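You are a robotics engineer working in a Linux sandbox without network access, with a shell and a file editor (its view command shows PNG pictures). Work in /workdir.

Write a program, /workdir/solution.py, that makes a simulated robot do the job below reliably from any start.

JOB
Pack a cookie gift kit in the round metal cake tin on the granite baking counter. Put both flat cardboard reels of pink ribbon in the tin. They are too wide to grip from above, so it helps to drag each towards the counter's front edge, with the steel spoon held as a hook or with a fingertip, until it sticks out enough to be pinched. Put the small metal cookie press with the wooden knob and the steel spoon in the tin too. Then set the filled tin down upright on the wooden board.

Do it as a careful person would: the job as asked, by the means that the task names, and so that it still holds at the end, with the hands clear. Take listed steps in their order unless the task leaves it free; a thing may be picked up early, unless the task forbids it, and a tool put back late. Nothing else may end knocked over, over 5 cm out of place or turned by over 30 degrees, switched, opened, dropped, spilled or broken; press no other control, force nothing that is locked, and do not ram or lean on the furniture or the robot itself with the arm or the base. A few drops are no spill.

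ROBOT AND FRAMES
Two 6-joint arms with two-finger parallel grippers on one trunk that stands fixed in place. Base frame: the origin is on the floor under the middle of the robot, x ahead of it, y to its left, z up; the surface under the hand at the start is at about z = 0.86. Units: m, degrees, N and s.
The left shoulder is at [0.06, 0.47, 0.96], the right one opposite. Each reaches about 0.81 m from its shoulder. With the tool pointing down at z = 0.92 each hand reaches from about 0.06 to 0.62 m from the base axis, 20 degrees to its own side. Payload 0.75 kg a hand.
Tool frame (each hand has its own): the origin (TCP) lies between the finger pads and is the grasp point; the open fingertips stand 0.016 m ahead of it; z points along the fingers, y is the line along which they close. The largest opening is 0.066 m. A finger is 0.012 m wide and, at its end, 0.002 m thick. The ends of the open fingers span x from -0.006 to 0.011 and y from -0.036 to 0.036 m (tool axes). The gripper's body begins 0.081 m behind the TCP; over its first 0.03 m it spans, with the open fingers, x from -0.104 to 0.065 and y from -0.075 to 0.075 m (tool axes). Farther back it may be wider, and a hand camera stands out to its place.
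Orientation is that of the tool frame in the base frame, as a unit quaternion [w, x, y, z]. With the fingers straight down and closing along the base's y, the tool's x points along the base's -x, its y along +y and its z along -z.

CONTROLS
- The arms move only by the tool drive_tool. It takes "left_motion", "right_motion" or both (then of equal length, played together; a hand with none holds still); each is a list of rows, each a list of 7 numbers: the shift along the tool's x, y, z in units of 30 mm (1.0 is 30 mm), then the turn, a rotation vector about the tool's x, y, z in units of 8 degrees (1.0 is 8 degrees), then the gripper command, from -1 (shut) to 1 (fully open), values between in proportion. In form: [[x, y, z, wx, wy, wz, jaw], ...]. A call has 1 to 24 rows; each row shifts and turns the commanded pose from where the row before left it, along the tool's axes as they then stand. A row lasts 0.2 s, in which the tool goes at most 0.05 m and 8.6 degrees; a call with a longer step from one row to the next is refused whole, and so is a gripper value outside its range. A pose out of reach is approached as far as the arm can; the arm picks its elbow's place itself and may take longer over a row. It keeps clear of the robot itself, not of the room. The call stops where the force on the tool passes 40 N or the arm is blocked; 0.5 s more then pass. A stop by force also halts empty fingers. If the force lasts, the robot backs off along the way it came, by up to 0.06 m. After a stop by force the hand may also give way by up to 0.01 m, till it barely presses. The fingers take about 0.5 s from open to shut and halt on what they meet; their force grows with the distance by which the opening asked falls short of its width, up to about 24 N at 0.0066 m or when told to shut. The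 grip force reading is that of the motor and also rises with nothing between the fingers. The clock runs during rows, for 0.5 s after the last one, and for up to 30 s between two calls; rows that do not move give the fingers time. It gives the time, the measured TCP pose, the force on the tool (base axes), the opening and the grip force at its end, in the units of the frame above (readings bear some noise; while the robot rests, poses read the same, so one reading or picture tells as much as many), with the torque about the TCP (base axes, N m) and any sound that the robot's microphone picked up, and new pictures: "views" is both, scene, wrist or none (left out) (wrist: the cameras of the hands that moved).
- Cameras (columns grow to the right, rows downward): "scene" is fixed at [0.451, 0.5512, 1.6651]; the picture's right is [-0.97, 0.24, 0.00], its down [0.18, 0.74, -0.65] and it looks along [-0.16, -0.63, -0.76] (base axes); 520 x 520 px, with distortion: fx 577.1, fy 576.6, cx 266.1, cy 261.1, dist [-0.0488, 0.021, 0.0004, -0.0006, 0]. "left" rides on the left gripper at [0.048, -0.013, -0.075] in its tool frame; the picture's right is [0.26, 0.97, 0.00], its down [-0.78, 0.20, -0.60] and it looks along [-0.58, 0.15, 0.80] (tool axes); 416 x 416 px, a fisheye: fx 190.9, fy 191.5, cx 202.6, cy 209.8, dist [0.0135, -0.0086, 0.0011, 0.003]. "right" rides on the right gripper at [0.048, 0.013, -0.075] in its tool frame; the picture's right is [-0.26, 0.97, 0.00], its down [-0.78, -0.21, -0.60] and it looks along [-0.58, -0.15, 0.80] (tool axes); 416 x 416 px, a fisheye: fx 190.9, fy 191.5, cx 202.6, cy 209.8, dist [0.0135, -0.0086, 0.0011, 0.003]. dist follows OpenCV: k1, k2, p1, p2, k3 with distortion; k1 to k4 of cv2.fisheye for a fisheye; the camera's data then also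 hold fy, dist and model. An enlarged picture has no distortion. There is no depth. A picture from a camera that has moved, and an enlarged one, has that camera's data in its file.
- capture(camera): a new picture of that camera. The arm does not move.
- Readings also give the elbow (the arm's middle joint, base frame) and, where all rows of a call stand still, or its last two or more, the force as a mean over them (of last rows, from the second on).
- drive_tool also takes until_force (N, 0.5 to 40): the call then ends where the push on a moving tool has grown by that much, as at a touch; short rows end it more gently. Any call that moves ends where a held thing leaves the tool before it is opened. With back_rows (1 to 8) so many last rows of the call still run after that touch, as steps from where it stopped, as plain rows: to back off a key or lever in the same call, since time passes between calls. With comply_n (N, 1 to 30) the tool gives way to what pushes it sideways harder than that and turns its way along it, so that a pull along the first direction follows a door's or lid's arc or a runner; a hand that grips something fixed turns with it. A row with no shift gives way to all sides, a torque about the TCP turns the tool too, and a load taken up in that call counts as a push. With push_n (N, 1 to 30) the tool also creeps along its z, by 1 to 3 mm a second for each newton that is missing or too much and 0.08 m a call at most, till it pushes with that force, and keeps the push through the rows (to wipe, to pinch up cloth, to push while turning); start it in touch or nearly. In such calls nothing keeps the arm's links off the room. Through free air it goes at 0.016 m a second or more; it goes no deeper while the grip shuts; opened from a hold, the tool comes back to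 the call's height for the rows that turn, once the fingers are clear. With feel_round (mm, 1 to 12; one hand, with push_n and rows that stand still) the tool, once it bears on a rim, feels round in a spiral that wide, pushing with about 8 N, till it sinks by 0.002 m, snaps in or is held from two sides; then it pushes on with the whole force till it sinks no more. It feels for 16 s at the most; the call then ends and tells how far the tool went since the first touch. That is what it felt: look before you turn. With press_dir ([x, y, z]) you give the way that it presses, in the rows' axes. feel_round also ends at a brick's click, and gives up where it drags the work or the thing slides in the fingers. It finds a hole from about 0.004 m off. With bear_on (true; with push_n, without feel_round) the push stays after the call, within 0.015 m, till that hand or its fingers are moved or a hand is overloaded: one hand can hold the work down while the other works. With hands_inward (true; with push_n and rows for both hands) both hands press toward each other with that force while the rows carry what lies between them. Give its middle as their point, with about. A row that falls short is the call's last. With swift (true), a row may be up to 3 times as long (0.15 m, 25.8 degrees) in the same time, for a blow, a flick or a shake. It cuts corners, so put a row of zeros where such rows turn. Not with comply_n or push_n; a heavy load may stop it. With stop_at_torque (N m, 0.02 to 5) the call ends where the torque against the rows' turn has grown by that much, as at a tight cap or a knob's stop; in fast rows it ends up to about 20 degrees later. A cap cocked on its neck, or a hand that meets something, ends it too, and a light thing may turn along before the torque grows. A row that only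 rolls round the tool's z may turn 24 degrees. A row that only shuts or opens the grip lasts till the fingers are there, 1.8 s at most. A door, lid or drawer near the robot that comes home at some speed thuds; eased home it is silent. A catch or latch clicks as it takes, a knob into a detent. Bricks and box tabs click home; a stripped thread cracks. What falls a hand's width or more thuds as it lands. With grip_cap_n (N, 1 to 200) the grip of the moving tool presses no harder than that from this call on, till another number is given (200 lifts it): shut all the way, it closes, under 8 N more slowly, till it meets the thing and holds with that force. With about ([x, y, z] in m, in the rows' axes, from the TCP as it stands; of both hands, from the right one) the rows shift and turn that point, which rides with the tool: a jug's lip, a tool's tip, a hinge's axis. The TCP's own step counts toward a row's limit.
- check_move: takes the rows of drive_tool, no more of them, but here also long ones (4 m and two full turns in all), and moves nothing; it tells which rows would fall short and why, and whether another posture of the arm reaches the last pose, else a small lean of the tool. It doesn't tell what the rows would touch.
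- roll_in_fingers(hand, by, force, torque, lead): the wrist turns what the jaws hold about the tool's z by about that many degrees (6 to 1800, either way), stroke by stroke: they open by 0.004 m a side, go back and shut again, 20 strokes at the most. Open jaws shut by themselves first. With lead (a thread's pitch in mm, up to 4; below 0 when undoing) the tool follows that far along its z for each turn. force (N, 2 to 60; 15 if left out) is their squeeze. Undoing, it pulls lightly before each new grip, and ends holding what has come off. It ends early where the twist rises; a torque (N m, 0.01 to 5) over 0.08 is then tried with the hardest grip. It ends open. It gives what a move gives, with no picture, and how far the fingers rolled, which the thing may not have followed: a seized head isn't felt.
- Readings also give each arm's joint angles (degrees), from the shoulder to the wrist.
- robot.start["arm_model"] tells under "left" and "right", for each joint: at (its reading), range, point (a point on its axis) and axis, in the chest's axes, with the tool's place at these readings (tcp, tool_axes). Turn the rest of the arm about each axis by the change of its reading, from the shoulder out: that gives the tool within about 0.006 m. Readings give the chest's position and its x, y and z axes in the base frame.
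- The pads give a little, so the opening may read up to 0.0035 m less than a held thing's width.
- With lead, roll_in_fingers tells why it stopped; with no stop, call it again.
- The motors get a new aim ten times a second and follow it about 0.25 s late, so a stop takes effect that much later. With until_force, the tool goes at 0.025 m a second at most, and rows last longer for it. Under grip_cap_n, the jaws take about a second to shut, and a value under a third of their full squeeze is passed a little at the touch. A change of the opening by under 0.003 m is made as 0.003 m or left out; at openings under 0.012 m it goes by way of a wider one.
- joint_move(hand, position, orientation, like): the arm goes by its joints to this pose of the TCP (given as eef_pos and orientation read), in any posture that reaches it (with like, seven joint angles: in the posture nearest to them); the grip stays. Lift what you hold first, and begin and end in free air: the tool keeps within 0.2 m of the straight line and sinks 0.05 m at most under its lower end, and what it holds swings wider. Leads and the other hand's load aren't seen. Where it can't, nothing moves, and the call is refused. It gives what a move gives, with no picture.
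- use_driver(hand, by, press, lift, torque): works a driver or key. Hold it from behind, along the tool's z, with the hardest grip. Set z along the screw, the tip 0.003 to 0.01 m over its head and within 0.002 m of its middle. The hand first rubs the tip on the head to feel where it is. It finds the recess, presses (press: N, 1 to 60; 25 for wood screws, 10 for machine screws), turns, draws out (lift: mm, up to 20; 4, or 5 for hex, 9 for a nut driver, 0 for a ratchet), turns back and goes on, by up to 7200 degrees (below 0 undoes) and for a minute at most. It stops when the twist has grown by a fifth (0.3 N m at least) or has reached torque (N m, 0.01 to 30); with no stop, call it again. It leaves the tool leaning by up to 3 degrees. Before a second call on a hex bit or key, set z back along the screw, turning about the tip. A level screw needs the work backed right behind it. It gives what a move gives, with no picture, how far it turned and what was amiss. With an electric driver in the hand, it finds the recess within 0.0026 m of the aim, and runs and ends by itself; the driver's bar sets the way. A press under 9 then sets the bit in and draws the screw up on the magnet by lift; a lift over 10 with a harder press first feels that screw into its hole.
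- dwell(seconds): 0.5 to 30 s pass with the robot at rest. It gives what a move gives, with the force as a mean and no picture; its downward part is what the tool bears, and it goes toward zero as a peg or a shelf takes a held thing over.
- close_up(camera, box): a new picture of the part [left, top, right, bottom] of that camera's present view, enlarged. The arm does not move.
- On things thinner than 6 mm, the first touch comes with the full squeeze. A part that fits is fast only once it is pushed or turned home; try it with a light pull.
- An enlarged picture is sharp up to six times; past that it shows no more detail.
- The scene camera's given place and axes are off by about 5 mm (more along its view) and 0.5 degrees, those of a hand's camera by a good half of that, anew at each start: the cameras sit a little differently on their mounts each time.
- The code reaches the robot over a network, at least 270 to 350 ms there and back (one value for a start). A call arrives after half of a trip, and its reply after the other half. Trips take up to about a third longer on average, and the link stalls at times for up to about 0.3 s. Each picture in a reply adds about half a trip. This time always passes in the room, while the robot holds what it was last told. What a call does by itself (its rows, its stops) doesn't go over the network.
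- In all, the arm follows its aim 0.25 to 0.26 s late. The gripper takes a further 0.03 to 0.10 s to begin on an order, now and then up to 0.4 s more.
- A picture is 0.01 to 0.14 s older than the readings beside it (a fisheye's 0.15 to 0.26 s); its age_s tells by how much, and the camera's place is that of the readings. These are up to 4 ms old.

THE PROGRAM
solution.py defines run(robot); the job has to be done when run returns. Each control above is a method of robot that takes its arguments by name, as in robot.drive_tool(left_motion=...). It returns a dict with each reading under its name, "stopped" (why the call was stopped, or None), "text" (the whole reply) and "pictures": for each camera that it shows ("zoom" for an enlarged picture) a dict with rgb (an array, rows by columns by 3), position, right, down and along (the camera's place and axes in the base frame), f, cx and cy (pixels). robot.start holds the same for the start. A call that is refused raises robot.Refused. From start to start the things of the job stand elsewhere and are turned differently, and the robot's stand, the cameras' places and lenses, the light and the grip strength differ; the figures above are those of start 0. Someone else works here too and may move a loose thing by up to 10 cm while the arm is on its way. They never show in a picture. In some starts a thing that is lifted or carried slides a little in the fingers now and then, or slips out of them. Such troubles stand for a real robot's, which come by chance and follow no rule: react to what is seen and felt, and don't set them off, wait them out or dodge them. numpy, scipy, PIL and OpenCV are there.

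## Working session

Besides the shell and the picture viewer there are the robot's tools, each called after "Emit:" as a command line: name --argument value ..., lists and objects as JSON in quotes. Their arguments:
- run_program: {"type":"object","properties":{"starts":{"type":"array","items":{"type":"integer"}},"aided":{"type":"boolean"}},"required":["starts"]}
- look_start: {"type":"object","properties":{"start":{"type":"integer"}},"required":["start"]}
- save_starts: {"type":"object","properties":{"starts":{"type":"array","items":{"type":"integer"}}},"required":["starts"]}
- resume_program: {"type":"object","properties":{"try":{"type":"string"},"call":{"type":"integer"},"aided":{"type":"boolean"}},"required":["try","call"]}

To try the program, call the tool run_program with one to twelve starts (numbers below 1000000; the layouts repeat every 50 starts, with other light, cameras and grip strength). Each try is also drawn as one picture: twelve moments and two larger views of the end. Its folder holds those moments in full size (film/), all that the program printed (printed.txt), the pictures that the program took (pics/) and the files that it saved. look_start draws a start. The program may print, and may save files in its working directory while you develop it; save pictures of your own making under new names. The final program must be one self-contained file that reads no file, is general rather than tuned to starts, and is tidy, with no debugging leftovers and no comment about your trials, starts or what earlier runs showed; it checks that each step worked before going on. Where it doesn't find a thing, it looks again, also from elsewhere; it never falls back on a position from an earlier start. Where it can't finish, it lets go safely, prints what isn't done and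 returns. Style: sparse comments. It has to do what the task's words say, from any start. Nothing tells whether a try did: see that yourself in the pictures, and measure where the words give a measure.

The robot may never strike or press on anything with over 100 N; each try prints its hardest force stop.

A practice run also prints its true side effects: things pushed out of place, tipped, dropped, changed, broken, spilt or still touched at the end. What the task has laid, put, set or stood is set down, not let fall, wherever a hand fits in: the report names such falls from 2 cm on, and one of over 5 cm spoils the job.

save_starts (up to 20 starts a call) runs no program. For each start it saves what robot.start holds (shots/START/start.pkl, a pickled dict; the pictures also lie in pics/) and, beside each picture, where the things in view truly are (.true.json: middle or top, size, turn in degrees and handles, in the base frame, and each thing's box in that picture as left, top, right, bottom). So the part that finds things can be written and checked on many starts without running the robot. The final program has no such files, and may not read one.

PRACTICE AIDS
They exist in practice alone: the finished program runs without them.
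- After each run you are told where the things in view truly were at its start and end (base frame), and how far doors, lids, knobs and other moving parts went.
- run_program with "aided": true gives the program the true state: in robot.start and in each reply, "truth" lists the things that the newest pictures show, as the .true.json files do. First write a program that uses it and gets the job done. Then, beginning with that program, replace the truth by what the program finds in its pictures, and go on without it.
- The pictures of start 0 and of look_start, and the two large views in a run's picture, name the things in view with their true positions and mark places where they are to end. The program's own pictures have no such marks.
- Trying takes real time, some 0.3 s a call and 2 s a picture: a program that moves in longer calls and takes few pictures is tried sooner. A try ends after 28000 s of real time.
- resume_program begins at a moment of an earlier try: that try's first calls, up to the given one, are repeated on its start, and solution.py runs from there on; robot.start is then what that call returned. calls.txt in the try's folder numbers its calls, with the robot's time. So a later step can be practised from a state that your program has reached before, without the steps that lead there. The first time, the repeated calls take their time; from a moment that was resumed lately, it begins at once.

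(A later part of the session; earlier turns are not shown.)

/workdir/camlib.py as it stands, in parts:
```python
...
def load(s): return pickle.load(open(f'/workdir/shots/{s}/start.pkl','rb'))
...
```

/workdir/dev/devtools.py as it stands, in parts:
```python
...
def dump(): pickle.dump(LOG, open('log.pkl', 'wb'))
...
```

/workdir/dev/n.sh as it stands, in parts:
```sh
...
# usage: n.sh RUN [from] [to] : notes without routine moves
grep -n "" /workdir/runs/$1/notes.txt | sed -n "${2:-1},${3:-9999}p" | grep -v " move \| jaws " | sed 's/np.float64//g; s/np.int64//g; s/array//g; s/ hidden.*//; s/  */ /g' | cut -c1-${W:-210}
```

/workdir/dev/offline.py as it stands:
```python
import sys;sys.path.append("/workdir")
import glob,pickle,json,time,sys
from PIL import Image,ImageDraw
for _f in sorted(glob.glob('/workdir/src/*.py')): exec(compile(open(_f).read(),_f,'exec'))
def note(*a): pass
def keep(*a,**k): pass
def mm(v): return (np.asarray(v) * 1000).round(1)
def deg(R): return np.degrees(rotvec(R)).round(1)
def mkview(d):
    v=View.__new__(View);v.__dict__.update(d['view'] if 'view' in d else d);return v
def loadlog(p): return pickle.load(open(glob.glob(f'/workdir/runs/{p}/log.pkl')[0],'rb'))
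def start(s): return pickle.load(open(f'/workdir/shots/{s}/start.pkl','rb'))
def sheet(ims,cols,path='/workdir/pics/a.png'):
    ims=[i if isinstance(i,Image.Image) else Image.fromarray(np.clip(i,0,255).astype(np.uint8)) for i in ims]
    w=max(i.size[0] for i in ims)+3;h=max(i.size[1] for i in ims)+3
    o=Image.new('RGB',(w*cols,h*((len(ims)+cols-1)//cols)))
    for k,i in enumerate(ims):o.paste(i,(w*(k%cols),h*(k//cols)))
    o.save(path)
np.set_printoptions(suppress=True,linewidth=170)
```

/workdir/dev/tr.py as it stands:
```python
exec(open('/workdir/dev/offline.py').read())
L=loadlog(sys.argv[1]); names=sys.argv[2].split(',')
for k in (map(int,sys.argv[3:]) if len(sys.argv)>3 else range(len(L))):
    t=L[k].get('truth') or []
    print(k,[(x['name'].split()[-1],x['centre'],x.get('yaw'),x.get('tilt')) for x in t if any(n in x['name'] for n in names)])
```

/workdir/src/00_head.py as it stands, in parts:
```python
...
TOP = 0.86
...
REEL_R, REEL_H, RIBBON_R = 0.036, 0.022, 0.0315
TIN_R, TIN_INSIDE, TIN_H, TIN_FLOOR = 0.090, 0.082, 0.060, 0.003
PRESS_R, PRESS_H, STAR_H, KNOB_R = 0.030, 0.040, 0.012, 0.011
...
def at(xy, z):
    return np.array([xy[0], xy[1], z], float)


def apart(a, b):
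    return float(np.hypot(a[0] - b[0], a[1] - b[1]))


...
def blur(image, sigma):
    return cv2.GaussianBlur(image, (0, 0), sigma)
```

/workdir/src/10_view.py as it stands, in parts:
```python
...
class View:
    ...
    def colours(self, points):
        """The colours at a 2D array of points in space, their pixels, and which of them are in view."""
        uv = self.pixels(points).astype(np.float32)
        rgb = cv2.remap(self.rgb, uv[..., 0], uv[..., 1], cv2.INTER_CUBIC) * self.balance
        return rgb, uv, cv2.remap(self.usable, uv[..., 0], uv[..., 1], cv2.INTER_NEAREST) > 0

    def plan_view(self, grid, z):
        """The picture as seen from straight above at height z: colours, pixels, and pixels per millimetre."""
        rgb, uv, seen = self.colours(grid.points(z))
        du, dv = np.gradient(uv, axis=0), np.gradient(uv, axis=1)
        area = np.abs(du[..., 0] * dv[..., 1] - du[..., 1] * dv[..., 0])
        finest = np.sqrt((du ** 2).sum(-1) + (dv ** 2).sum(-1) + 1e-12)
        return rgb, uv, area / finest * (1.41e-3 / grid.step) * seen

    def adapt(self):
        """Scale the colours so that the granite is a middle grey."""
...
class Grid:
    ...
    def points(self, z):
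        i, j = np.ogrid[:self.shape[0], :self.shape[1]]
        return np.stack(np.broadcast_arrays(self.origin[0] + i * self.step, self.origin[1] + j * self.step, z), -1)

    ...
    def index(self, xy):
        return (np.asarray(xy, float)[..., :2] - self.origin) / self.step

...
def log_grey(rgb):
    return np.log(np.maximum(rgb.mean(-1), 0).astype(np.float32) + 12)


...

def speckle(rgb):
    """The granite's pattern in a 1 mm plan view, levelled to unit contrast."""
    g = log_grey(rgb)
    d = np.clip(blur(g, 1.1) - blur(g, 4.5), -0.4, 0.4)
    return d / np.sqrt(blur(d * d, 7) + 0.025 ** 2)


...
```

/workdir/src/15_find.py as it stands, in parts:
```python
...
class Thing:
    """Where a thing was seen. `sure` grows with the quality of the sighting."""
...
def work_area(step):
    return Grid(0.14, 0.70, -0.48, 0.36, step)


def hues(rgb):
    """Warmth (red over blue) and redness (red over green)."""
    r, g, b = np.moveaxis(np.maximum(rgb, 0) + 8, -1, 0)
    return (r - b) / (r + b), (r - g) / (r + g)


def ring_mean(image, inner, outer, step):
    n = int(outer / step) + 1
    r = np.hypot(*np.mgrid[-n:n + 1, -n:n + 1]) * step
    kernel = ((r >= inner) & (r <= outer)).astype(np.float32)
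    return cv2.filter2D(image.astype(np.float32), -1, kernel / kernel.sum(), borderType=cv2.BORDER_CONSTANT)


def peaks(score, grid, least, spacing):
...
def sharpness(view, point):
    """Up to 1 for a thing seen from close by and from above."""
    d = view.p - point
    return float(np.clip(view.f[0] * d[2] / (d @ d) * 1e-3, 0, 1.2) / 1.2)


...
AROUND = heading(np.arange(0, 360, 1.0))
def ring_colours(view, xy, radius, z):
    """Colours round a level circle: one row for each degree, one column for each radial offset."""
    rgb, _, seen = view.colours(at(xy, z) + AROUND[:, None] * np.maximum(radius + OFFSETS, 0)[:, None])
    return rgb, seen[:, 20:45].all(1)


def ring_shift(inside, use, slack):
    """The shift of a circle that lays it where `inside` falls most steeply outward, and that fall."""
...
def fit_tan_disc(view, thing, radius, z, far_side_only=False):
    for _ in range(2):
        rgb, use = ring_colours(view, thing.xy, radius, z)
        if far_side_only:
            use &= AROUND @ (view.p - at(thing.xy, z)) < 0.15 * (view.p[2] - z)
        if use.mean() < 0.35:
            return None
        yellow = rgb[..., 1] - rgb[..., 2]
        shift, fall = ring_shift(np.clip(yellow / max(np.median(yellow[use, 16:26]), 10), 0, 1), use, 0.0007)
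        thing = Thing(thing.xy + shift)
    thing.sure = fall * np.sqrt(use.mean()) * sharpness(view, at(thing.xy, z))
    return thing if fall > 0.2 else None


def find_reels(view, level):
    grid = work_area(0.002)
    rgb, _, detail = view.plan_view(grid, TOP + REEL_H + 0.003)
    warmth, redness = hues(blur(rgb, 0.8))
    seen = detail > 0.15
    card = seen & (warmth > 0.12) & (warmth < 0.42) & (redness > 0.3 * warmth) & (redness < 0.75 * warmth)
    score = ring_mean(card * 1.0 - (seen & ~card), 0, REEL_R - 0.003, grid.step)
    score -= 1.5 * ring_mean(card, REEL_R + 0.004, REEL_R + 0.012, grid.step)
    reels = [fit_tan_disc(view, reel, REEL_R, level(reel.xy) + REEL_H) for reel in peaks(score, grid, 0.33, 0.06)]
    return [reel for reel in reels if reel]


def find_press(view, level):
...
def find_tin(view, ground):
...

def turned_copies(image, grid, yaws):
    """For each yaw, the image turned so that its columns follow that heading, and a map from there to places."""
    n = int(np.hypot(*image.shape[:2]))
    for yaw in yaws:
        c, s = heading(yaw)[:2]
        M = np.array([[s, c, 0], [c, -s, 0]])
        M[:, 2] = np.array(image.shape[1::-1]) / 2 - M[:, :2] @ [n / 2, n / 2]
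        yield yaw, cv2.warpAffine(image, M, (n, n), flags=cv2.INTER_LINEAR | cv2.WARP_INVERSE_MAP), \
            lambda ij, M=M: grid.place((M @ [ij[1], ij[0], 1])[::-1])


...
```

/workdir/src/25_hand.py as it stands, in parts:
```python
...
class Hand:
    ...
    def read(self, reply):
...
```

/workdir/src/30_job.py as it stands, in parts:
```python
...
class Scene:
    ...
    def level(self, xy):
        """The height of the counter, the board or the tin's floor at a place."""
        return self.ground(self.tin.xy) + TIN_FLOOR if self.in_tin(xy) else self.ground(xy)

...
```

View /workdir/pics/a.png

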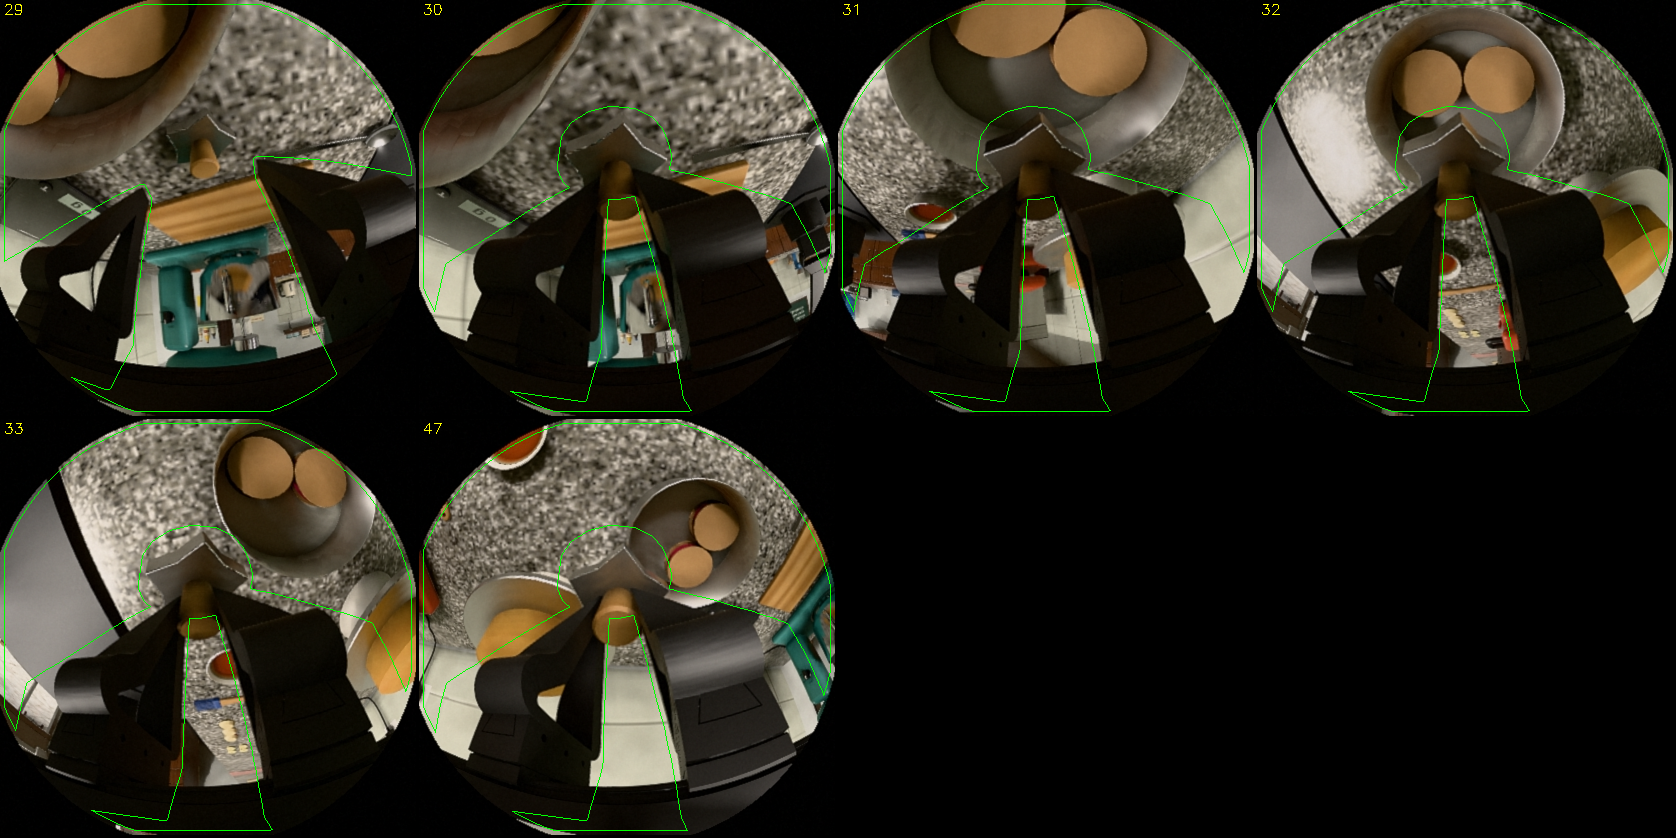

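```bash
cd /workdir && cat > dev/bench.py <<'EOF'
exec(open('/workdir/dev/offline.py').read())
import os
def cases(pattern='*'):
    """(run, index, view, truth in the view's map frame)"""
    for f in sorted(glob.glob(f'/workdir/runs/{pattern}/log.pkl')):
        run=f.split('/')[-2]
        if int(run[:3])<6: continue
        L=pickle.load(open(f,'rb'))
        looks=[(k,d) for k,d in enumerate(L) if d['tag']=='look' and d.get('truth') and 'balance' in d['view']]
        if not looks: continue
        cache=f'/workdir/runs/{run}/frame.pkl'
        if not os.path.exists(cache):
            A,B=[],[]
            for k,d in looks:
                v=mkview(d)
                if not v.located: continue
                for name,found in (('reel',[t for t in find_reels(v,lambda xy:TOP) if t.sure>0.15]),('press',[t for t in find_press(v,lambda xy:TOP) if t.sure>0.18])):
                    for t in found:
                        for x in d['truth']:
                            if name in x['name'] and apart(x['centre'],t.xy)<0.025 and abs(x['centre'][2]-(0.871 if name=='reel' else 0.88))<0.002:
                                A.append(x['centre'][:2]); B.append(t.xy)
            A,B=np.array(A),np.array(B)
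            if len(A)<3: continue
            a,b=A@[1,1j],B@[1,1j]
            s=1+((b-b.mean()-(a-a.mean()))*np.conj(a-a.mean())).sum()/((abs(a-a.mean())**2).sum()+0.003)
            pickle.dump((s,b.mean()-s*a.mean()),open(cache,'wb'))
        s,o=pickle.load(open(cache,'rb'))
        known={}
        for k,d in looks:
            T={}
            for x in d['truth']:
                if 'centre' in x:
                    z=s*(x['centre'][0]+1j*x['centre'][1])+o
                    T.setdefault(x['name'].split()[-1],[]).append(dict(x,xy=np.array([z.real,z.imag]),z=x['centre'][2]))
            yield run,k,mkview(d),T
def visible(v,xy,r,z):
    return v.colours((at(xy,z)+r*AROUND[::5])[:,None])[2].mean()
EOF
cat > /tmp/bt.py <<'EOF'
exec(open('/workdir/dev/bench.py').read())
if len(sys.argv)>1: exec(open(sys.argv[1]).read())
rows=[];t0=time.time()
for run,k,v,T in cases():
    tin=T.get('tin',[None])[0]
    if tin and (tin['tilt']>1 or tin['z']>0.905): continue
    ground=(lambda xy: TOP+0.012*(tin is not None and tin['z']>0.896 and apart(xy,tin['xy'])<0.05))
    f=find_tin(v,ground)
    vis=visible(v,tin['xy'],TIN_R,TOP+TIN_H) if tin else 0
    good=[t for t in f if tin and apart(t.xy,tin['xy'])<0.012]
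    bad=[t for t in f if t not in good]
    rows.append((run,k,vis,sharpness(v,at(tin['xy'],0.92)) if tin else 0,good[0].sure if good else 0,(good[0].xy-tin['xy']) if good else np.zeros(2),max([t.sure for t in bad],default=0)))
print(len(rows),'views',round((time.time()-t0)/len(rows),2),'s')
pickle.dump(rows,open('/tmp/bt.pkl','wb'))
for lo,hi in ((0.2,0.4),(0.4,0.6),(0.6,0.8),(0.8,1.01)):
    r=[x for x in rows if lo<=x[2]<hi and x[3]>0.3]
    g=[x for x in r if x[4]>0]
    e=[np.linalg.norm(x[5]-np.median([y[5] for y in rows if y[0]==x[0] and y[4]>0],0))*1000 for x in g]
    print(lo,len(g),'/',len(r),'sure',np.percentile([x[4] for x in g],[5,25,50,95]).round(2) if g else '', 'err',np.percentile(e,[50,90,100]).round(1) if g else '')
print('missed',[(x[0][:3]+x[0][9:],x[1],round(x[2],2)) for x in rows if x[2]>0.5 and x[3]>0.3 and x[4]==0][:25])
print('false',[(x[0][:3]+x[0][9:],x[1],round(x[6],3)) for x in sorted(rows,key=lambda x:-x[6])[:12]])
EOF
time python3 /tmp/bt.py 2>&1 | sed 's/np.float64//g'
```

```text
306 views 0.15 s
0.2 0 / 18 sure  err 
0.4 27 / 47 sure [0.04 0.06 0.11 0.19] err [2.  4.5 5.9]
0.6 54 / 64 sure [0.06 0.09 0.16 0.27] err [1.8 5.3 6.7]
0.8 41 / 44 sure [0.08 0.12 0.21 0.31] err [0.9 4.1 5.5]
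missed [('0061', 8, (0.86)), ('00613', 8, (0.81)), ('00626', 10, (0.58)), ('0100', 33, (0.68)), ('0101', 14, (0.81)), ('0101', 32, (0.76)), ('0101', 35, (0.75)), ('0101', 38, (0.75)), ('0101', 41, (0.76)), ('0101', 55, (0.64)), ('0101', 69, (0.61)), ('0102', 46, (0.74)), ('0103', 12, (0.74)), ('0103', 39, (0.76))]
false [('0101', 41, 0.059), ('0101', 35, 0.054), ('0101', 38, 0.052), ('0101', 32, 0.051), ('0101', 13, 0.041), ('0101', 11, 0.038), ('0090', 13, 0.038), ('0101', 62, 0.037), ('0090', 3, 0.035), ('0101', 48, 0.033), ('0101', 47, 0.031), ('0101', 61, 0.029)]
real	0m45.651s
user	1m10.237s
sys	0m0.653s
```

```bash
cd /workdir && cat > /tmp/v1.py <<'EOF'
exec(open('/workdir/dev/offline.py').read())
def texture(rgb,sigma):
    g=blur(np.sqrt(np.maximum(rgb.mean(-1),0)+10).astype(np.float32),0.5*sigma)
    gx,gy=np.gradient(g)
    a,b,c=(blur(m,1.5*sigma) for m in (gx*gx,gx*gy,gy*gy))
    return np.sqrt(np.maximum((a+c)/2-np.hypot((a-c)/2,b),0))
ims=[]
for run,k in (('006_start1',8),('006_start13',8),('010_start0',33),('010_start1',14),('010_start1',32),('010_start3',12),('010_start2',46),('010_start1',31)):
    v=mkview(loadlog(run)[k])
    t=texture(v.rgb*v.balance,1.2)
    m=v.usable>0
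    ims+= [v.rgb, np.dstack([np.clip(t/np.percentile(t[m],70),0,1)*255*m]*3)]
sheet(ims,4)
EOF
python3 /tmp/v1.py
```

```text
(no output)
```

View /workdir/pics/a.png

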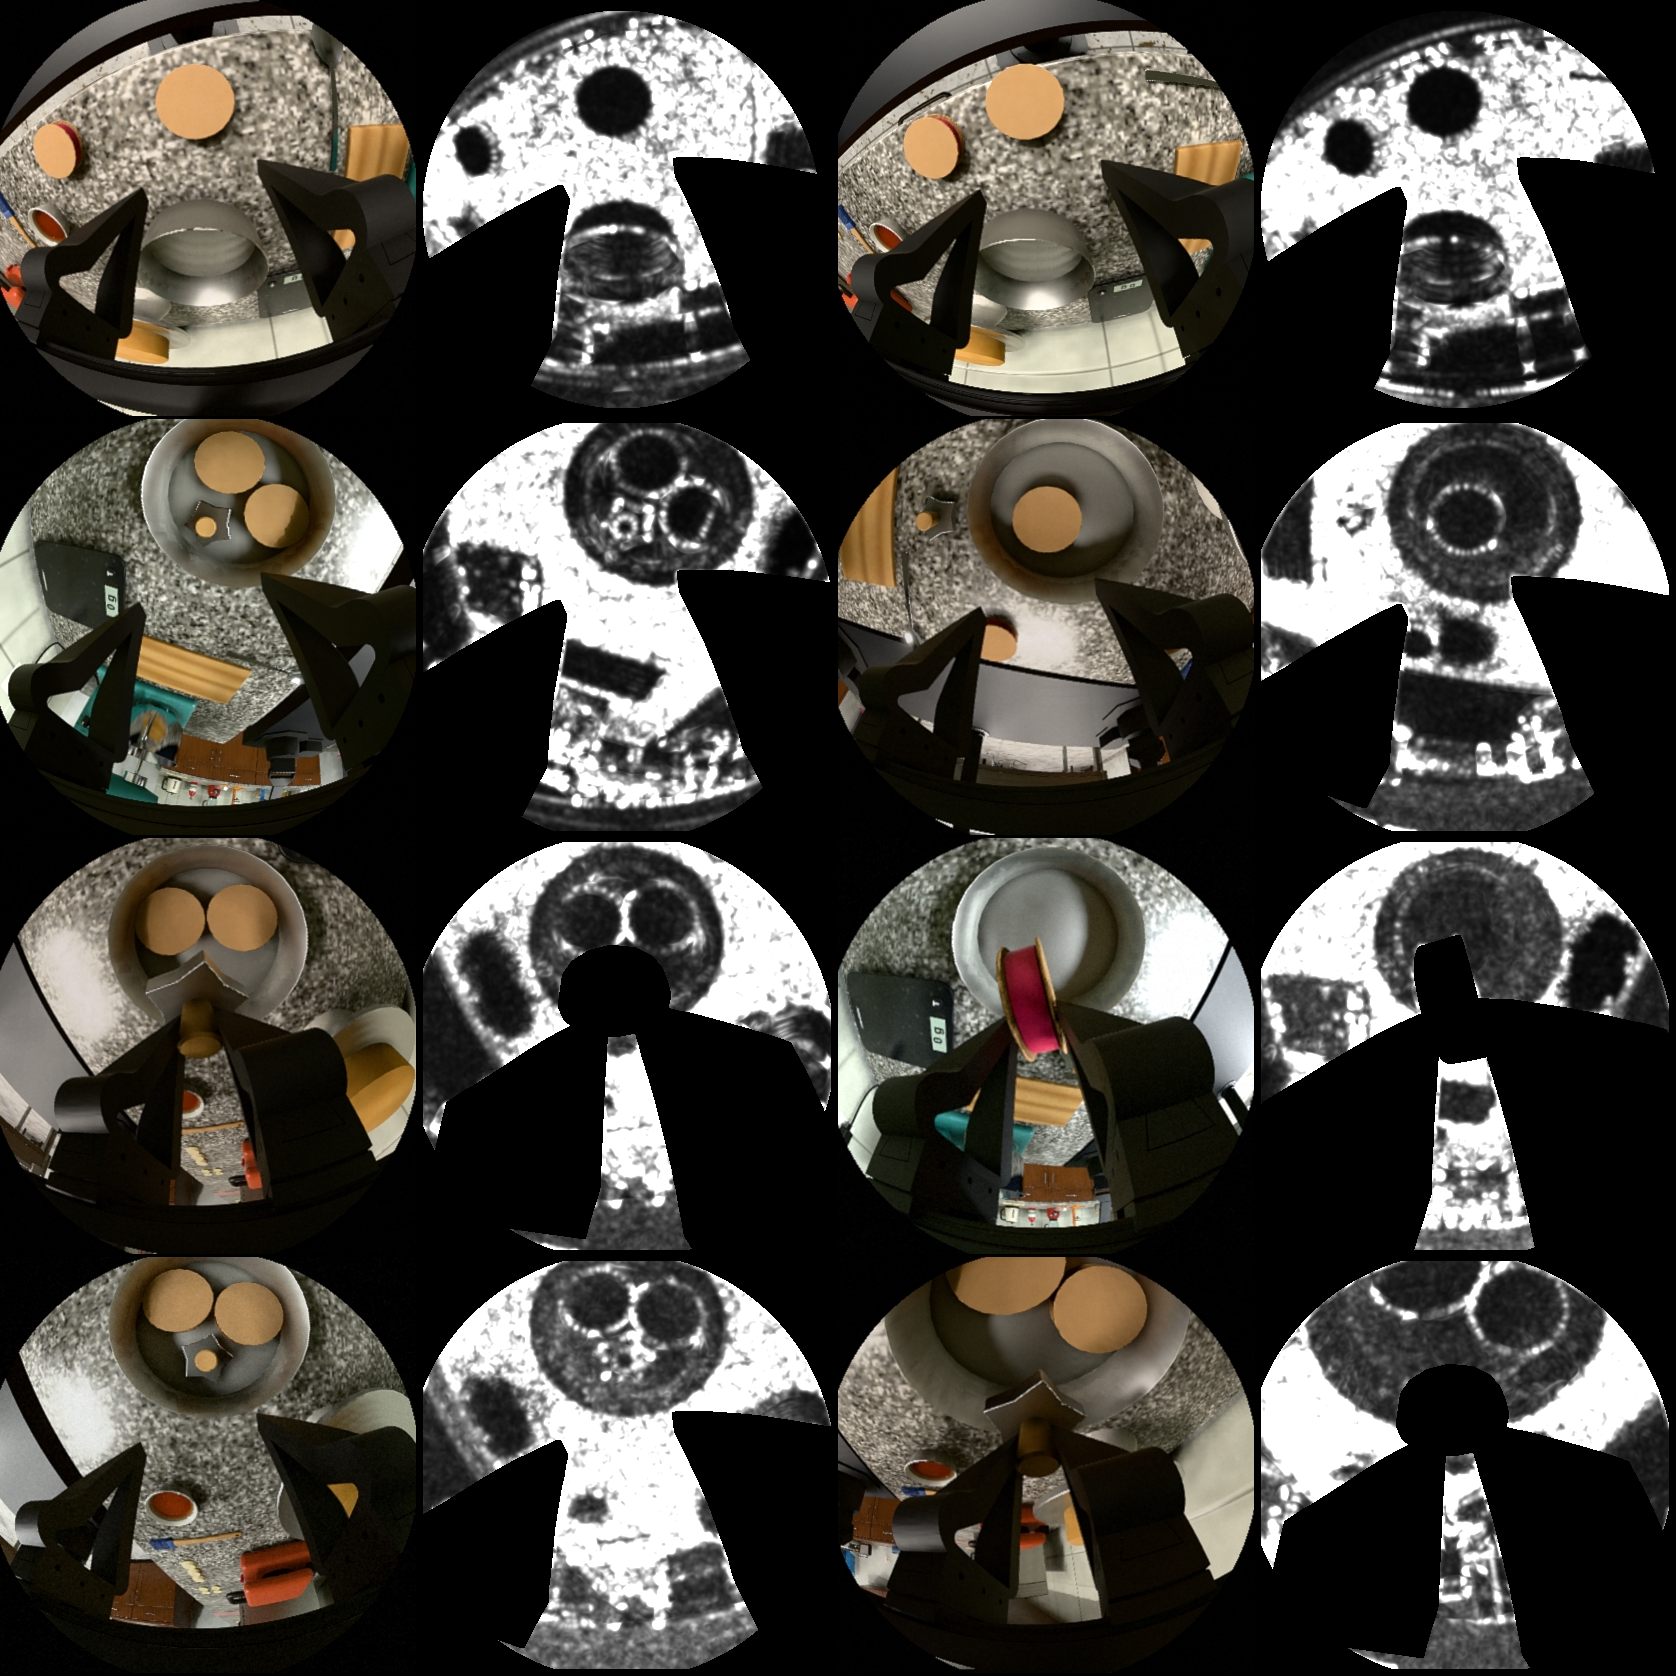

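```bash
cd /workdir && cat > /tmp/tin2.py <<'EOF'
def texture(rgb):
    """Contrast in all directions at once: high on granite, low on smooth things and their edges."""
    gx, gy = np.gradient(blur(np.sqrt(np.maximum(rgb.mean(-1), 0) + 10).astype(np.float32), 0.6))
    a, b, c = (blur(m, 1.7) for m in (gx * gx, gx * gy, gy * gy))
    return np.sqrt(np.maximum((a + c) / 2 - np.hypot((a - c) / 2, b), 0))

def is_wood(rgb):
    warmth, redness = hues(rgb)
    return (warmth > 0.17) & (warmth < 0.62) & (redness < 0.5 * warmth)

def find_tin(view, ground):
    """The tin's outline is where the granite's grain ends: its rim, or on the camera's side its foot."""
    grid, rgb = work_area(0.002), view.rgb * view.balance
    rough = texture(rgb)
    rough = np.clip(rough / np.percentile(rough[view.usable > 0], 70) * 2 - 0.6, 0, 1).astype(np.float32)
    levels = []
    for z in (TOP + 0.003, TOP + TIN_H + 0.003):
        _, uv, detail = view.plan_view(grid, z)
        image = blur(cv2.remap(rough, uv[..., 0], uv[..., 1], cv2.INTER_LINEAR), 1)
        levels.append(np.pad(np.where(detail > 0.2, image, np.nan), 60, constant_values=np.nan))
    rows, columns = grid.shape
    toward = view.p - grid.points(TOP)
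    total, count = np.zeros(grid.shape), np.zeros(grid.shape)
    for way in AROUND[::10]:
        def ring(level, radius):
            i, j = 60 + np.rint(radius * way[:2] / grid.step).astype(int)
            return level[i:i + rows, j:j + columns]
        foot, rim = (ring(level, r + 0.005) - np.fmax(ring(level, r - 0.005), ring(level, r - 0.014)) for level, r in zip(levels, (FOOT, TIN_R)))
        step = np.where(toward @ way > TIN_R, foot, rim)
        total += np.nan_to_num(step)
        count += np.isfinite(step)
    inside = levels[1][60:-60, 60:-60]
    inside = ring_mean(np.nan_to_num(inside), 0, 0.08, grid.step) / (ring_mean(np.isfinite(inside), 0, 0.08, grid.step) + 0.05)
    score = total / (count + 8) - np.maximum(inside - 0.25, 0)
    tins = []
    for tin in peaks(score, grid, 0.2, 0.08)[:2]:
        match = tin.sure
        for _ in range(2):
            base, z = ground(tin.xy), ground(tin.xy) + TIN_H
            outward = (AROUND @ (view.p - at(tin.xy, z)) > TIN_R)[:, None]
            (rim, rim_seen), (foot, foot_seen) = ring_colours(view, tin.xy, TIN_R, z), ring_colours(view, tin.xy, FOOT, base)
            use = np.where(outward[:, 0], foot_seen, rim_seen)
            if use.mean() < 0.25:
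                break
            grains = []
            for colours in (foot, rim):
                g = log_grey(colours)
                g = np.abs(2 * g - np.roll(g, 2, 0) - np.roll(g, -2, 0))
                grains.append(g / (np.percentile(g[use, 40:], 70) + 1e-3))
            shift, fall = ring_shift(-np.minimum(np.where(outward, *grains), 1), use, SLACK)
            tin = Thing(tin.xy + shift, fall * use.mean() * sharpness(view, at(tin.xy, z)))
        else:
            if MODE: tin.sure=match
            tins.append(tin)
    return tins
FOOT=float(os.environ.get('FOOT',0.086)); MODE=int(os.environ.get('MODE',0)); SLACK=float(os.environ.get('SLACK',0.001))
EOF
(MODE=1 python3 /tmp/bt.py /tmp/tin2.py & FOOT=0.089 python3 /tmp/bt.py /tmp/tin2.py >/tmp/o2; wait; cat /tmp/o2) 2>&1 | sed 's/np.float64//g'
```

```text
306 views 0.1 s
0.2 11 / 18 sure [0.3  0.38 0.42 0.45] err [0.6 1.4 3.3]
0.4 43 / 47 sure [0.33 0.42 0.46 0.53] err [0.9 2.3 7.5]
0.6 64 / 64 sure [0.31 0.39 0.44 0.59] err [0.7 1.7 4.5]
0.8 44 / 44 sure [0.38 0.41 0.45 0.57] err [0.5 1.2 1.5]
missed [('0101', 28, (0.51)), ('0102', 15, (0.57))]
false [('0103', 19, 0.42), ('0102', 36, 0.418), ('0101', 4, 0.4), ('0101', 61, 0.397), ('0103', 36, 0.389), ('0100', 23, 0.383), ('0102', 12, 0.38), ('0103', 24, 0.372), ('0101', 15, 0.37), ('0100', 30, 0.368), ('0101', 70, 0.367), ('0100', 12, 0.365)]
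306 views 0.1 s
0.2 11 / 18 sure [0.09 0.1  0.11 0.13] err [1.1 3.  3.5]
0.4 43 / 47 sure [0.04 0.07 0.12 0.16] err [2.  3.5 4.9]
0.6 64 / 64 sure [0.06 0.09 0.19 0.27] err [2.2 4.1 6.7]
0.8 44 / 44 sure [0.08 0.12 0.2  0.31] err [2.  2.9 3.8]
missed [('0101', 28, (0.51)), ('0102', 15, (0.57))]
false [('0103', 20, 0.056), ('0102', 1, 0.056), ('0103', 30, 0.055), ('0103', 41, 0.055), ('0067', 14, 0.054), ('0101', 64, 0.053), ('0101', 50, 0.053), ('0103', 19, 0.053), ('0101', 0, 0.052), ('0061', 14, 0.05), ('00626', 14, 0.043), ('0067', 12, 0.043)]
```

```bash
cd /workdir && sed -i 's/ring(level, r + 0.005) - np.fmax(ring(level, r - 0.005), ring(level, r - 0.014))/ring(level, r + 0.002) - np.fmax(ring(level, r - 0.008), ring(level, r - 0.016))/; s/if MODE: tin.sure=match/tin.more=(match,fall,use.mean(),sharpness(view, at(tin.xy, z)))/' /tmp/tin2.py && cat >> /tmp/bt.py <<'EOF'
EOF
cat > /tmp/bt2.py <<'EOF'
exec(open('/workdir/dev/bench.py').read())
exec(open(sys.argv[1]).read())
G,B=[],[]
for run,k,v,T in cases():
    tin=T.get('tin',[None])[0]
    if tin and (tin['tilt']>1 or tin['z']>0.905): continue
    for t in find_tin(v,lambda xy:TOP):
        (G if tin and apart(t.xy,tin['xy'])<0.012 else B).append((run[:3]+run[9:],k,*t.xy.round(2),*np.round(t.more,2)))
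for name,S in (('good',G),('bad',B)):
    print(name,len(S),[np.percentile([x[i] for x in S],[0,5,50,95,100]).round(2) for i in (4,5,6,7)])
print(*sorted(B,key=lambda x:-x[4]*x[5])[:8],sep='\n'); print(); print(*sorted(G,key=lambda x:x[4]*x[5])[:8],sep='\n')
EOF
FOOT=0.085 python3 /tmp/bt2.py /tmp/tin2.py 2>&1 | sed 's/np.float64//g'
```

```text
good 250 [array([0.2 , 0.34, 0.5 , 0.7 , 0.75]), array([0.05, 0.13, 0.34, 0.42, 0.46]), array([0.25, 0.3 , 0.66, 1.  , 1.  ]), array([0.03, 0.04, 0.44, 1.  , 1.  ])]
bad 179 [array([0.2 , 0.21, 0.27, 0.37, 0.42]), array([0.06, 0.08, 0.14, 0.22, 0.35]), array([0.25, 0.28, 0.5 , 0.92, 1.  ]), array([0.  , 0.08, 0.24, 0.7 , 1.  ])]
('0070', 16, (0.7), (-0.35), (0.37), (0.35), (0.25), (0.27))
('0070', 17, (0.7), (-0.34), (0.37), (0.31), (0.31), (0.26))
('0100', 12, (0.7), (-0.35), (0.37), (0.24), (0.36), (0.26))
('0101', 4, (0.67), (-0.35), (0.39), (0.22), (0.52), (0.24))
('0100', 30, (0.7), (-0.35), (0.37), (0.23), (0.34), (0.19))
('0102', 36, (0.3), (-0.19), (0.42), (0.2), (0.34), (0.37))
('0101', 15, (0.65), (-0.29), (0.38), (0.22), (0.34), (0.16))
('0103', 32, (0.65), (-0.37), (0.3), (0.26), (0.38), (0.12))

('0103', 9, (0.47), (-0.17), (0.2), (0.05), (1.0), (0.04))
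('0102', 22, (0.53), (-0.13), (0.36), (0.08), (0.84), (0.04))
('0102', 21, (0.53), (-0.13), (0.34), (0.1), (1.0), (0.04))
('0090', 10, (0.51), (-0.18), (0.4), (0.09), (0.79), (0.04))
('0101', 22, (0.48), (-0.08), (0.39), (0.1), (0.85), (0.03))
('0102', 33, (0.53), (-0.13), (0.4), (0.1), (1.0), (0.04))
('0102', 34, (0.53), (-0.13), (0.4), (0.11), (0.84), (0.04))
('0103', 22, (0.47), (-0.17), (0.4), (0.11), (1.0), (0.04))
```

```bash
cd /workdir && cat > dev/ed.py <<'EOF'
def sub(p,a,b,n=1):
    p='/workdir/src/'+p; s=open(p).read(); assert a in s,(p,a); open(p,'w').write(s.replace(a,b) if n==0 else s.replace(a,b,n))
def cut(p,a,b,new):
    p='/workdir/src/'+p; s=open(p).read(); i=s.index(a); j=s.index(b,i) if b else len(s); open(p,'w').write(s[:i]+new+s[j:])
H,V,F,RM,A,HD,S,J='00_head.py 10_view.py 15_find.py 17_room.py 20_arm.py 25_hand.py 30_job.py 40_steps.py'.split()
EOF
python3 - <<'EOF'
exec(open('/workdir/dev/ed.py').read())
sub(H,'TIN_R, TIN_INSIDE, TIN_H, TIN_FLOOR = 0.090, 0.082, 0.060, 0.003','TIN_R, TIN_FOOT, TIN_INSIDE, TIN_H, TIN_FLOOR = 0.090, 0.085, 0.082, 0.060, 0.003')
sub(V,'def speckle(rgb):','''def roughness(view):
    """Contrast in all directions at once: 1 on granite, 0 on smooth things and along their edges."""
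    gx, gy = np.gradient(blur(np.sqrt((view.rgb * view.balance).mean(-1) + 10), 0.6))
    a, b, c = (blur(m, 1.7) for m in (gx * gx, gx * gy, gy * gy))
    least = np.sqrt(np.maximum((a + c) / 2 - np.hypot((a - c) / 2, b), 0))
    return np.clip(2 * least / np.percentile(least[view.usable > 0], 70) - 0.6, 0, 1).astype(np.float32)


def speckle(rgb):''')
cut(F,'def find_tin(','def turned_copies','''def fit_tin(view, tin, ground):
    match = tin.sure
    for _ in range(2):
        base = ground(tin.xy)
        outward = (AROUND @ (view.p - at(tin.xy, base)) > TIN_R)[:, None]
        foot, foot_seen = ring_colours(view, tin.xy, TIN_FOOT, base)
        rim, rim_seen = ring_colours(view, tin.xy, TIN_R, base + TIN_H)
        use = np.where(outward[:, 0], foot_seen, rim_seen)
        if use.mean() < 0.25:
            return None
        grains = [np.abs(2 * g - np.roll(g, 2, 0) - np.roll(g, -2, 0)) for g in (log_grey(foot), log_grey(rim))]
        grains = [g / (np.percentile(g[use, 40:], 70) + 1e-3) for g in grains]
        shift, fall = ring_shift(-np.minimum(np.where(outward, *grains), 1), use, 0.001)
        tin = Thing(tin.xy + shift, 3 * (match * fall - 0.05) * use.mean() * sharpness(view, at(tin.xy, base + TIN_H)))
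    return tin if tin.sure > 0.015 and tin.xy[0] < 0.635 else None


def find_tin(view, ground):
    """The tin's outline is where the granite's grain ends: its rim or, on the camera's side, its foot."""
    grid, rough, margin = work_area(0.002), roughness(view), 60
    levels = []
    for z in (TOP + 0.003, TOP + TIN_H + 0.003):
        _, uv, detail = view.plan_view(grid, z)
        image = blur(cv2.remap(rough, uv[..., 0], uv[..., 1], cv2.INTER_LINEAR), 1)
        levels.append(np.pad(np.where(detail > 0.2, image, np.nan), margin, constant_values=np.nan))

    def shifted(level, by):
        i, j = margin + np.rint(by[:2] / grid.step).astype(int)
        return level[i:i + grid.shape[0], j:j + grid.shape[1]]

    toward, steps = view.p - grid.points(TOP), []
    for way in AROUND[::10]:
        foot, rim = (shifted(level, (r + 0.002) * way) - np.fmax(*(shifted(level, (r - d) * way) for d in (0.008, 0.016)))
                     for level, r in zip(levels, (TIN_FOOT, TIN_R)))
        steps.append(np.where(toward @ way > TIN_R, foot, rim))
    inside = shifted(levels[1], np.zeros(2))
    granite, seen = (ring_mean(image, 0, 0.08, grid.step) for image in (np.nan_to_num(inside), np.isfinite(inside)))
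    score = np.nansum(steps, 0) / (np.isfinite(steps).sum(0) + 8) - np.maximum(granite / (seen + 0.05) - 0.25, 0)
    return list(filter(None, (fit_tin(view, tin, ground) for tin in peaks(score, grid, 0.25, 0.08)[:2])))


''')
EOF
cat > /tmp/br.py <<'EOF'
exec(open('/workdir/dev/bench.py').read())
if len(sys.argv)>2: exec(open(sys.argv[2]).read())
R={'reel':[],'press':[]}
for run,k,v,T in cases(sys.argv[1]):
    tin=T.get('tin',[None])[0]
    level=lambda xy: (tin['z']-0.027) if tin and apart(xy,tin['xy'])<0.09 else TOP
    for name,f,r,h in (('reel',find_reels,REEL_R,REEL_H),('press',find_press,KNOB_R+0.01,PRESS_H)):
        found=f(v,level); tr=[x for x in T.get(name,[]) if x['tilt']<3 and x['z']<0.9]
        for x in tr:
            g=[t for t in found if apart(t.xy,x['xy'])<0.012]
            found=[t for t in found if t not in g]
            R[name].append((1,run[:3]+run[9:],k,round(g[0].sure,2) if g else 0,round(visible(v,x['xy'],r,TOP+h),2),round(sharpness(v,at(x['xy'],TOP+h)),2),bool(tin and apart(x['xy'],tin['xy'])<0.09)))
        for t in found: R[name].append((0,run[:3]+run[9:],k,round(t.sure,2),t.xy.round(2).tolist(),round(apart(t.xy,tin['xy']),3) if tin else None))
for name,rows in R.items():
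    ok=[x for x in rows if x[0] and x[4]>0.9 and x[5]>0.4]
    print(name,len(ok),'sure',np.percentile([x[3] for x in ok],[2,10,25,50,90]),'missed',[x[1:3]+x[5:] for x in ok if x[3]==0][:14])
    print(' false',[x[1:] for x in sorted([x for x in rows if not x[0]],key=lambda x:-x[3])[:10]])
EOF
(python3 /tmp/bt.py > /tmp/o1 & python3 /tmp/br.py '*' >/tmp/o2; wait; cat /tmp/o1 /tmp/o2) 2>&1 | sed 's/np.float64//g'
```

```text
306 views 0.1 s
0.2 12 / 18 sure [0.07 0.08 0.1  0.16] err [0.5 0.9 1. ]
0.4 44 / 47 sure [0.04 0.08 0.13 0.19] err [0.9 2.1 2.7]
0.6 64 / 64 sure [0.07 0.12 0.2  0.41] err [0.5 1.2 2.3]
0.8 44 / 44 sure [0.08 0.19 0.29 0.57] err [0.4 0.8 1.2]
missed [('0102', 15, (0.57))]
false [('0061', 3, 0), ('0061', 4, 0), ('0061', 5, 0), ('0061', 6, 0), ('0061', 8, 0), ('0061', 10, 0), ('0061', 11, 0), ('0061', 12, 0), ('0061', 14, 0), ('00613', 3, 0), ('00613', 4, 0), ('00613', 5, 0)]
reel 170 sure [0.    0.15  0.2   0.27  0.591] missed [('00626', 4, 0.54, False), ('00626', 4, 0.58, False), ('00626', 8, 0.82, False), ('00626', 8, 0.67, False), ('0067', 4, 0.5, False), ('0067', 8, 0.87, False), ('0067', 8, 0.6, False), ('0100', 26, 0.98, True), ('0101', 39, 0.67, True), ('0101', 47, 0.47, True), ('0101', 61, 0.47, True), ('0102', 41, 0.47, True), ('0102', 42, 0.46, True)]
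 false [('0101', 28, (0.43), [0.52, -0.06], 0.047), ('0101', 31, (0.39), [0.52, -0.06], 0.046), ('0101', 34, (0.39), [0.52, -0.06], 0.046), ('0101', 37, (0.38), [0.52, -0.06], 0.046), ('0101', 40, (0.38), [0.52, -0.06], 0.046), ('0101', 27, (0.35), [0.51, -0.05], 0.047), ('0101', 38, (0.35), [0.52, -0.06], 0.047), ('0101', 41, (0.34), [0.52, -0.06], 0.047), ('0101', 32, (0.33), [0.52, -0.06], 0.047), ('0101', 35, (0.33), [0.52, -0.06], 0.047)]
press 58 sure [0.11 0.13 0.16 0.19 0.32] missed [('0067', 10, 0.56, False)]
 false [('0090', 16, (0.2), [0.5, -0.26], 0.085), ('0100', 16, (0.18), [0.49, -0.26], 0.086), ('0103', 16, (0.17), [0.46, -0.08], 0.083), ('0101', 32, (0.15), [0.46, 0.01], 0.087), ('0070', 15, (0.14), [0.51, -0.26], 0.086), ('0090', 24, (0.14), [0.51, -0.09], 0.085), ('0101', 35, (0.14), [0.46, 0.01], 0.086), ('0090', 27, (0.13), [0.47, -0.1], 0.084), ('0101', 38, (0.13), [0.46, 0.01], 0.086), ('0101', 41, (0.13), [0.46, 0.01], 0.086)]
```

```bash
cd /workdir && cat > /tmp/v2.py <<'EOF'
exec(open('/workdir/dev/offline.py').read())
ims=[]
for run,k in (('006_start26',8),('010_start0',26),('010_start1',39),('010_start2',41)):
    v=mkview(loadlog(run)[k]); b=v.balance.copy(); v.adapt(); print(b,v.balance,[(t.xy.round(3),round(t.sure,2)) for t in find_reels(v,lambda xy:TOP)])
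    rgb=v.rgb*v.balance
    warmth, redness = hues(blur(rgb, 0.8))
    card = (warmth > 0.12) & (warmth < 0.42) & (redness > 0.3 * warmth) & (redness < 0.75 * warmth)
    ims+=[rgb,np.dstack([card*255]*3)]
sheet(ims,4)
EOF
python3 /tmp/v2.py
```

```text
[1. 1. 1.] [1.2415229 1.3784051 1.713103 ] [(array([ 0.388, -0.023]), np.float64(0.43)), (array([ 0.345, -0.124]), np.float64(0.3))]
[1.060477  1.0744056 1.2149599] [1.0631276 1.0774103 1.232776 ] [(array([ 0.526, -0.209]), np.float64(0.25))]
[1.1639878 1.2521036 1.4332247] [1.1730477 1.2699374 1.476495 ] [(array([ 0.522, -0.059]), np.float64(0.17))]
[1.182863  1.2061505 1.3645047] [1.1838887 1.2089169 1.3860347] [(array([ 0.592, -0.123]), np.float64(0.09)), (array([0.418, 0.117]), np.float64(0.13))]
```

View /workdir/pics/a.png

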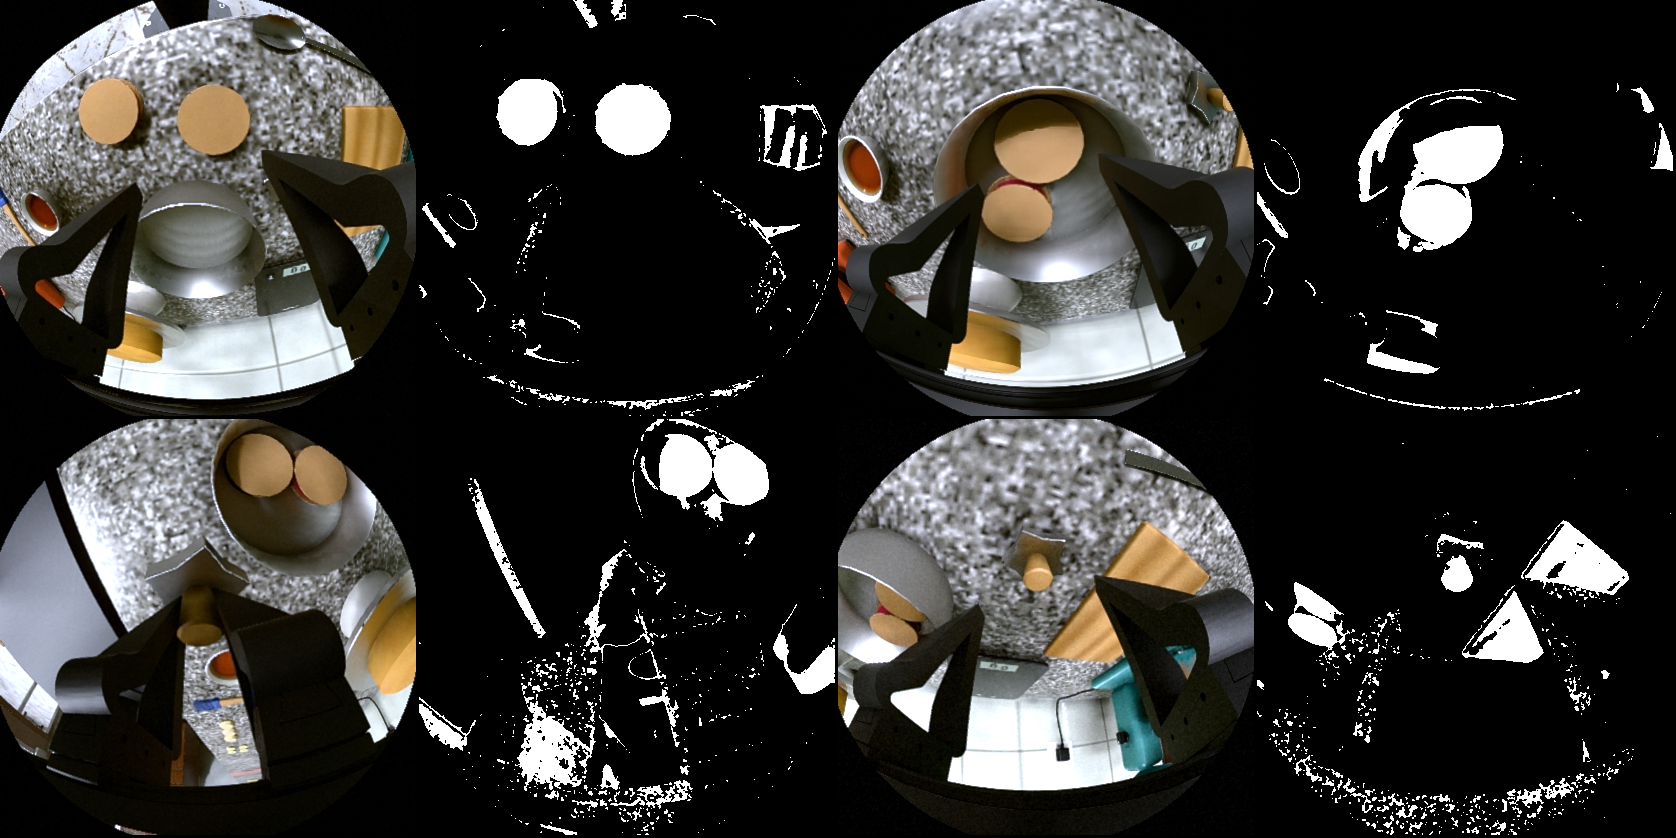

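```bash
cd /workdir && python3 - <<'EOF'
exec(open('/workdir/dev/ed.py').read())
sub(F,'''        shift, fall = ring_shift(np.clip(yellow / max(np.median(yellow[use, 16:26]), 10), 0, 1), use, 0.0007)''',
'''        typical = max(np.median(yellow[use, 16:26]), 10)
        inside = np.clip(yellow[:, 16:26].mean(1, keepdims=True), 0.45 * typical, typical)
        shift, fall = ring_shift(np.clip(yellow / inside, 0, 1), use, 0.0007)''')
sub(F,'''(warmth > 0.12) & (warmth < 0.42) & (redness > 0.3 * warmth) & (redness < 0.75 * warmth)''','''(warmth > 0.17) & (warmth < 0.62) & (redness > 0.25 * warmth) & (redness < 0.75 * warmth)''')
sub(F,'''    score -= 1.5 * ring_mean(card, REEL_R + 0.004, REEL_R + 0.012, grid.step)''','''    score -= 1.2 * ring_mean(card, REEL_R + 0.004, REEL_R + 0.012, grid.step)''')
EOF
sed -i 's/            yield run,k,mkview(d),T/            v=mkview(d)\n            if run[:3]=="006": v.adapt()\n            yield run,k,v,T/' dev/bench.py
sed -i "s/    for name,f,r,h in/    board=T.get('board',[None])[0]\n    for name,f,r,h in/; s/found=f(v,level); tr=\[x for x in T.get(name,\[\]) if x\['tilt'\]<3 and x\['z'\]<0.9\]/found=[t for t in f(v,level) if not (tin and 0.065<apart(t.xy,tin['xy'])<0.11)]; tr=[x for x in T.get(name,[]) if x['tilt']<8 and x['z']<0.9]/" /tmp/br.py
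python3 /tmp/br.py '*' 2>&1 | sed 's/np.float64//g'; python3 dev/tr.py 010_start1 reel 28 31
```

```text
reel 171 sure [0.   0.17 0.21 0.29 0.6 ] missed [('0090', 31, 0.75, True), ('0090', 33, 0.72, True), ('0100', 32, 0.96, True), ('0101', 33, 0.66, True), ('0101', 36, 0.66, True), ('0101', 39, 0.67, True), ('0101', 42, 0.67, True), ('0101', 47, 0.47, True), ('0101', 61, 0.47, True), ('0102', 41, 0.47, True), ('0102', 42, 0.46, True)]
 false [('0101', 28, (0.44), [0.52, -0.06], 0.046), ('0101', 31, (0.4), [0.52, -0.06], 0.046), ('0101', 34, (0.4), [0.52, -0.06], 0.046), ('0101', 37, (0.39), [0.52, -0.06], 0.046), ('0101', 40, (0.39), [0.52, -0.06], 0.046), ('0101', 27, (0.36), [0.51, -0.05], 0.047), ('0101', 38, (0.35), [0.52, -0.06], 0.047), ('0101', 41, (0.35), [0.52, -0.06], 0.047), ('0101', 35, (0.34), [0.52, -0.06], 0.047), ('0101', 32, (0.33), [0.52, -0.06], 0.047)]
press 58 sure [0.1214 0.14   0.16   0.2    0.352 ] missed []
 false [('0061', 12, (0.13), [0.33, 0.25], 0.354), ('0100', 28, (0.11), [0.39, 0.07], 0.271), ('0101', 32, (0.11), [0.44, -0.2], 0.127), ('0101', 35, (0.11), [0.45, -0.2], 0.125), ('0067', 3, (0.1), [0.3, -0.16], 0.151), ('0067', 10, (0.08), [0.54, 0.11], 0.274), ('0101', 38, (0.08), [0.43, -0.21], 0.143), ('0101', 19, (0.07), [0.44, -0.06], 0.045), ('0101', 41, (0.07), [0.45, -0.21], 0.135), ('0102', 17, (0.07), [0.41, 0.06], 0.223)]
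28 [('reel', [0.522, -0.062, 0.874], -157.0, 180), ('reel', [0.45, -0.048, 0.874], -58.0, 0)]
31 [('reel', [0.522, -0.062, 0.874], -157.0, 180), ('reel', [0.45, -0.048, 0.874], -58.0, 0)]
```

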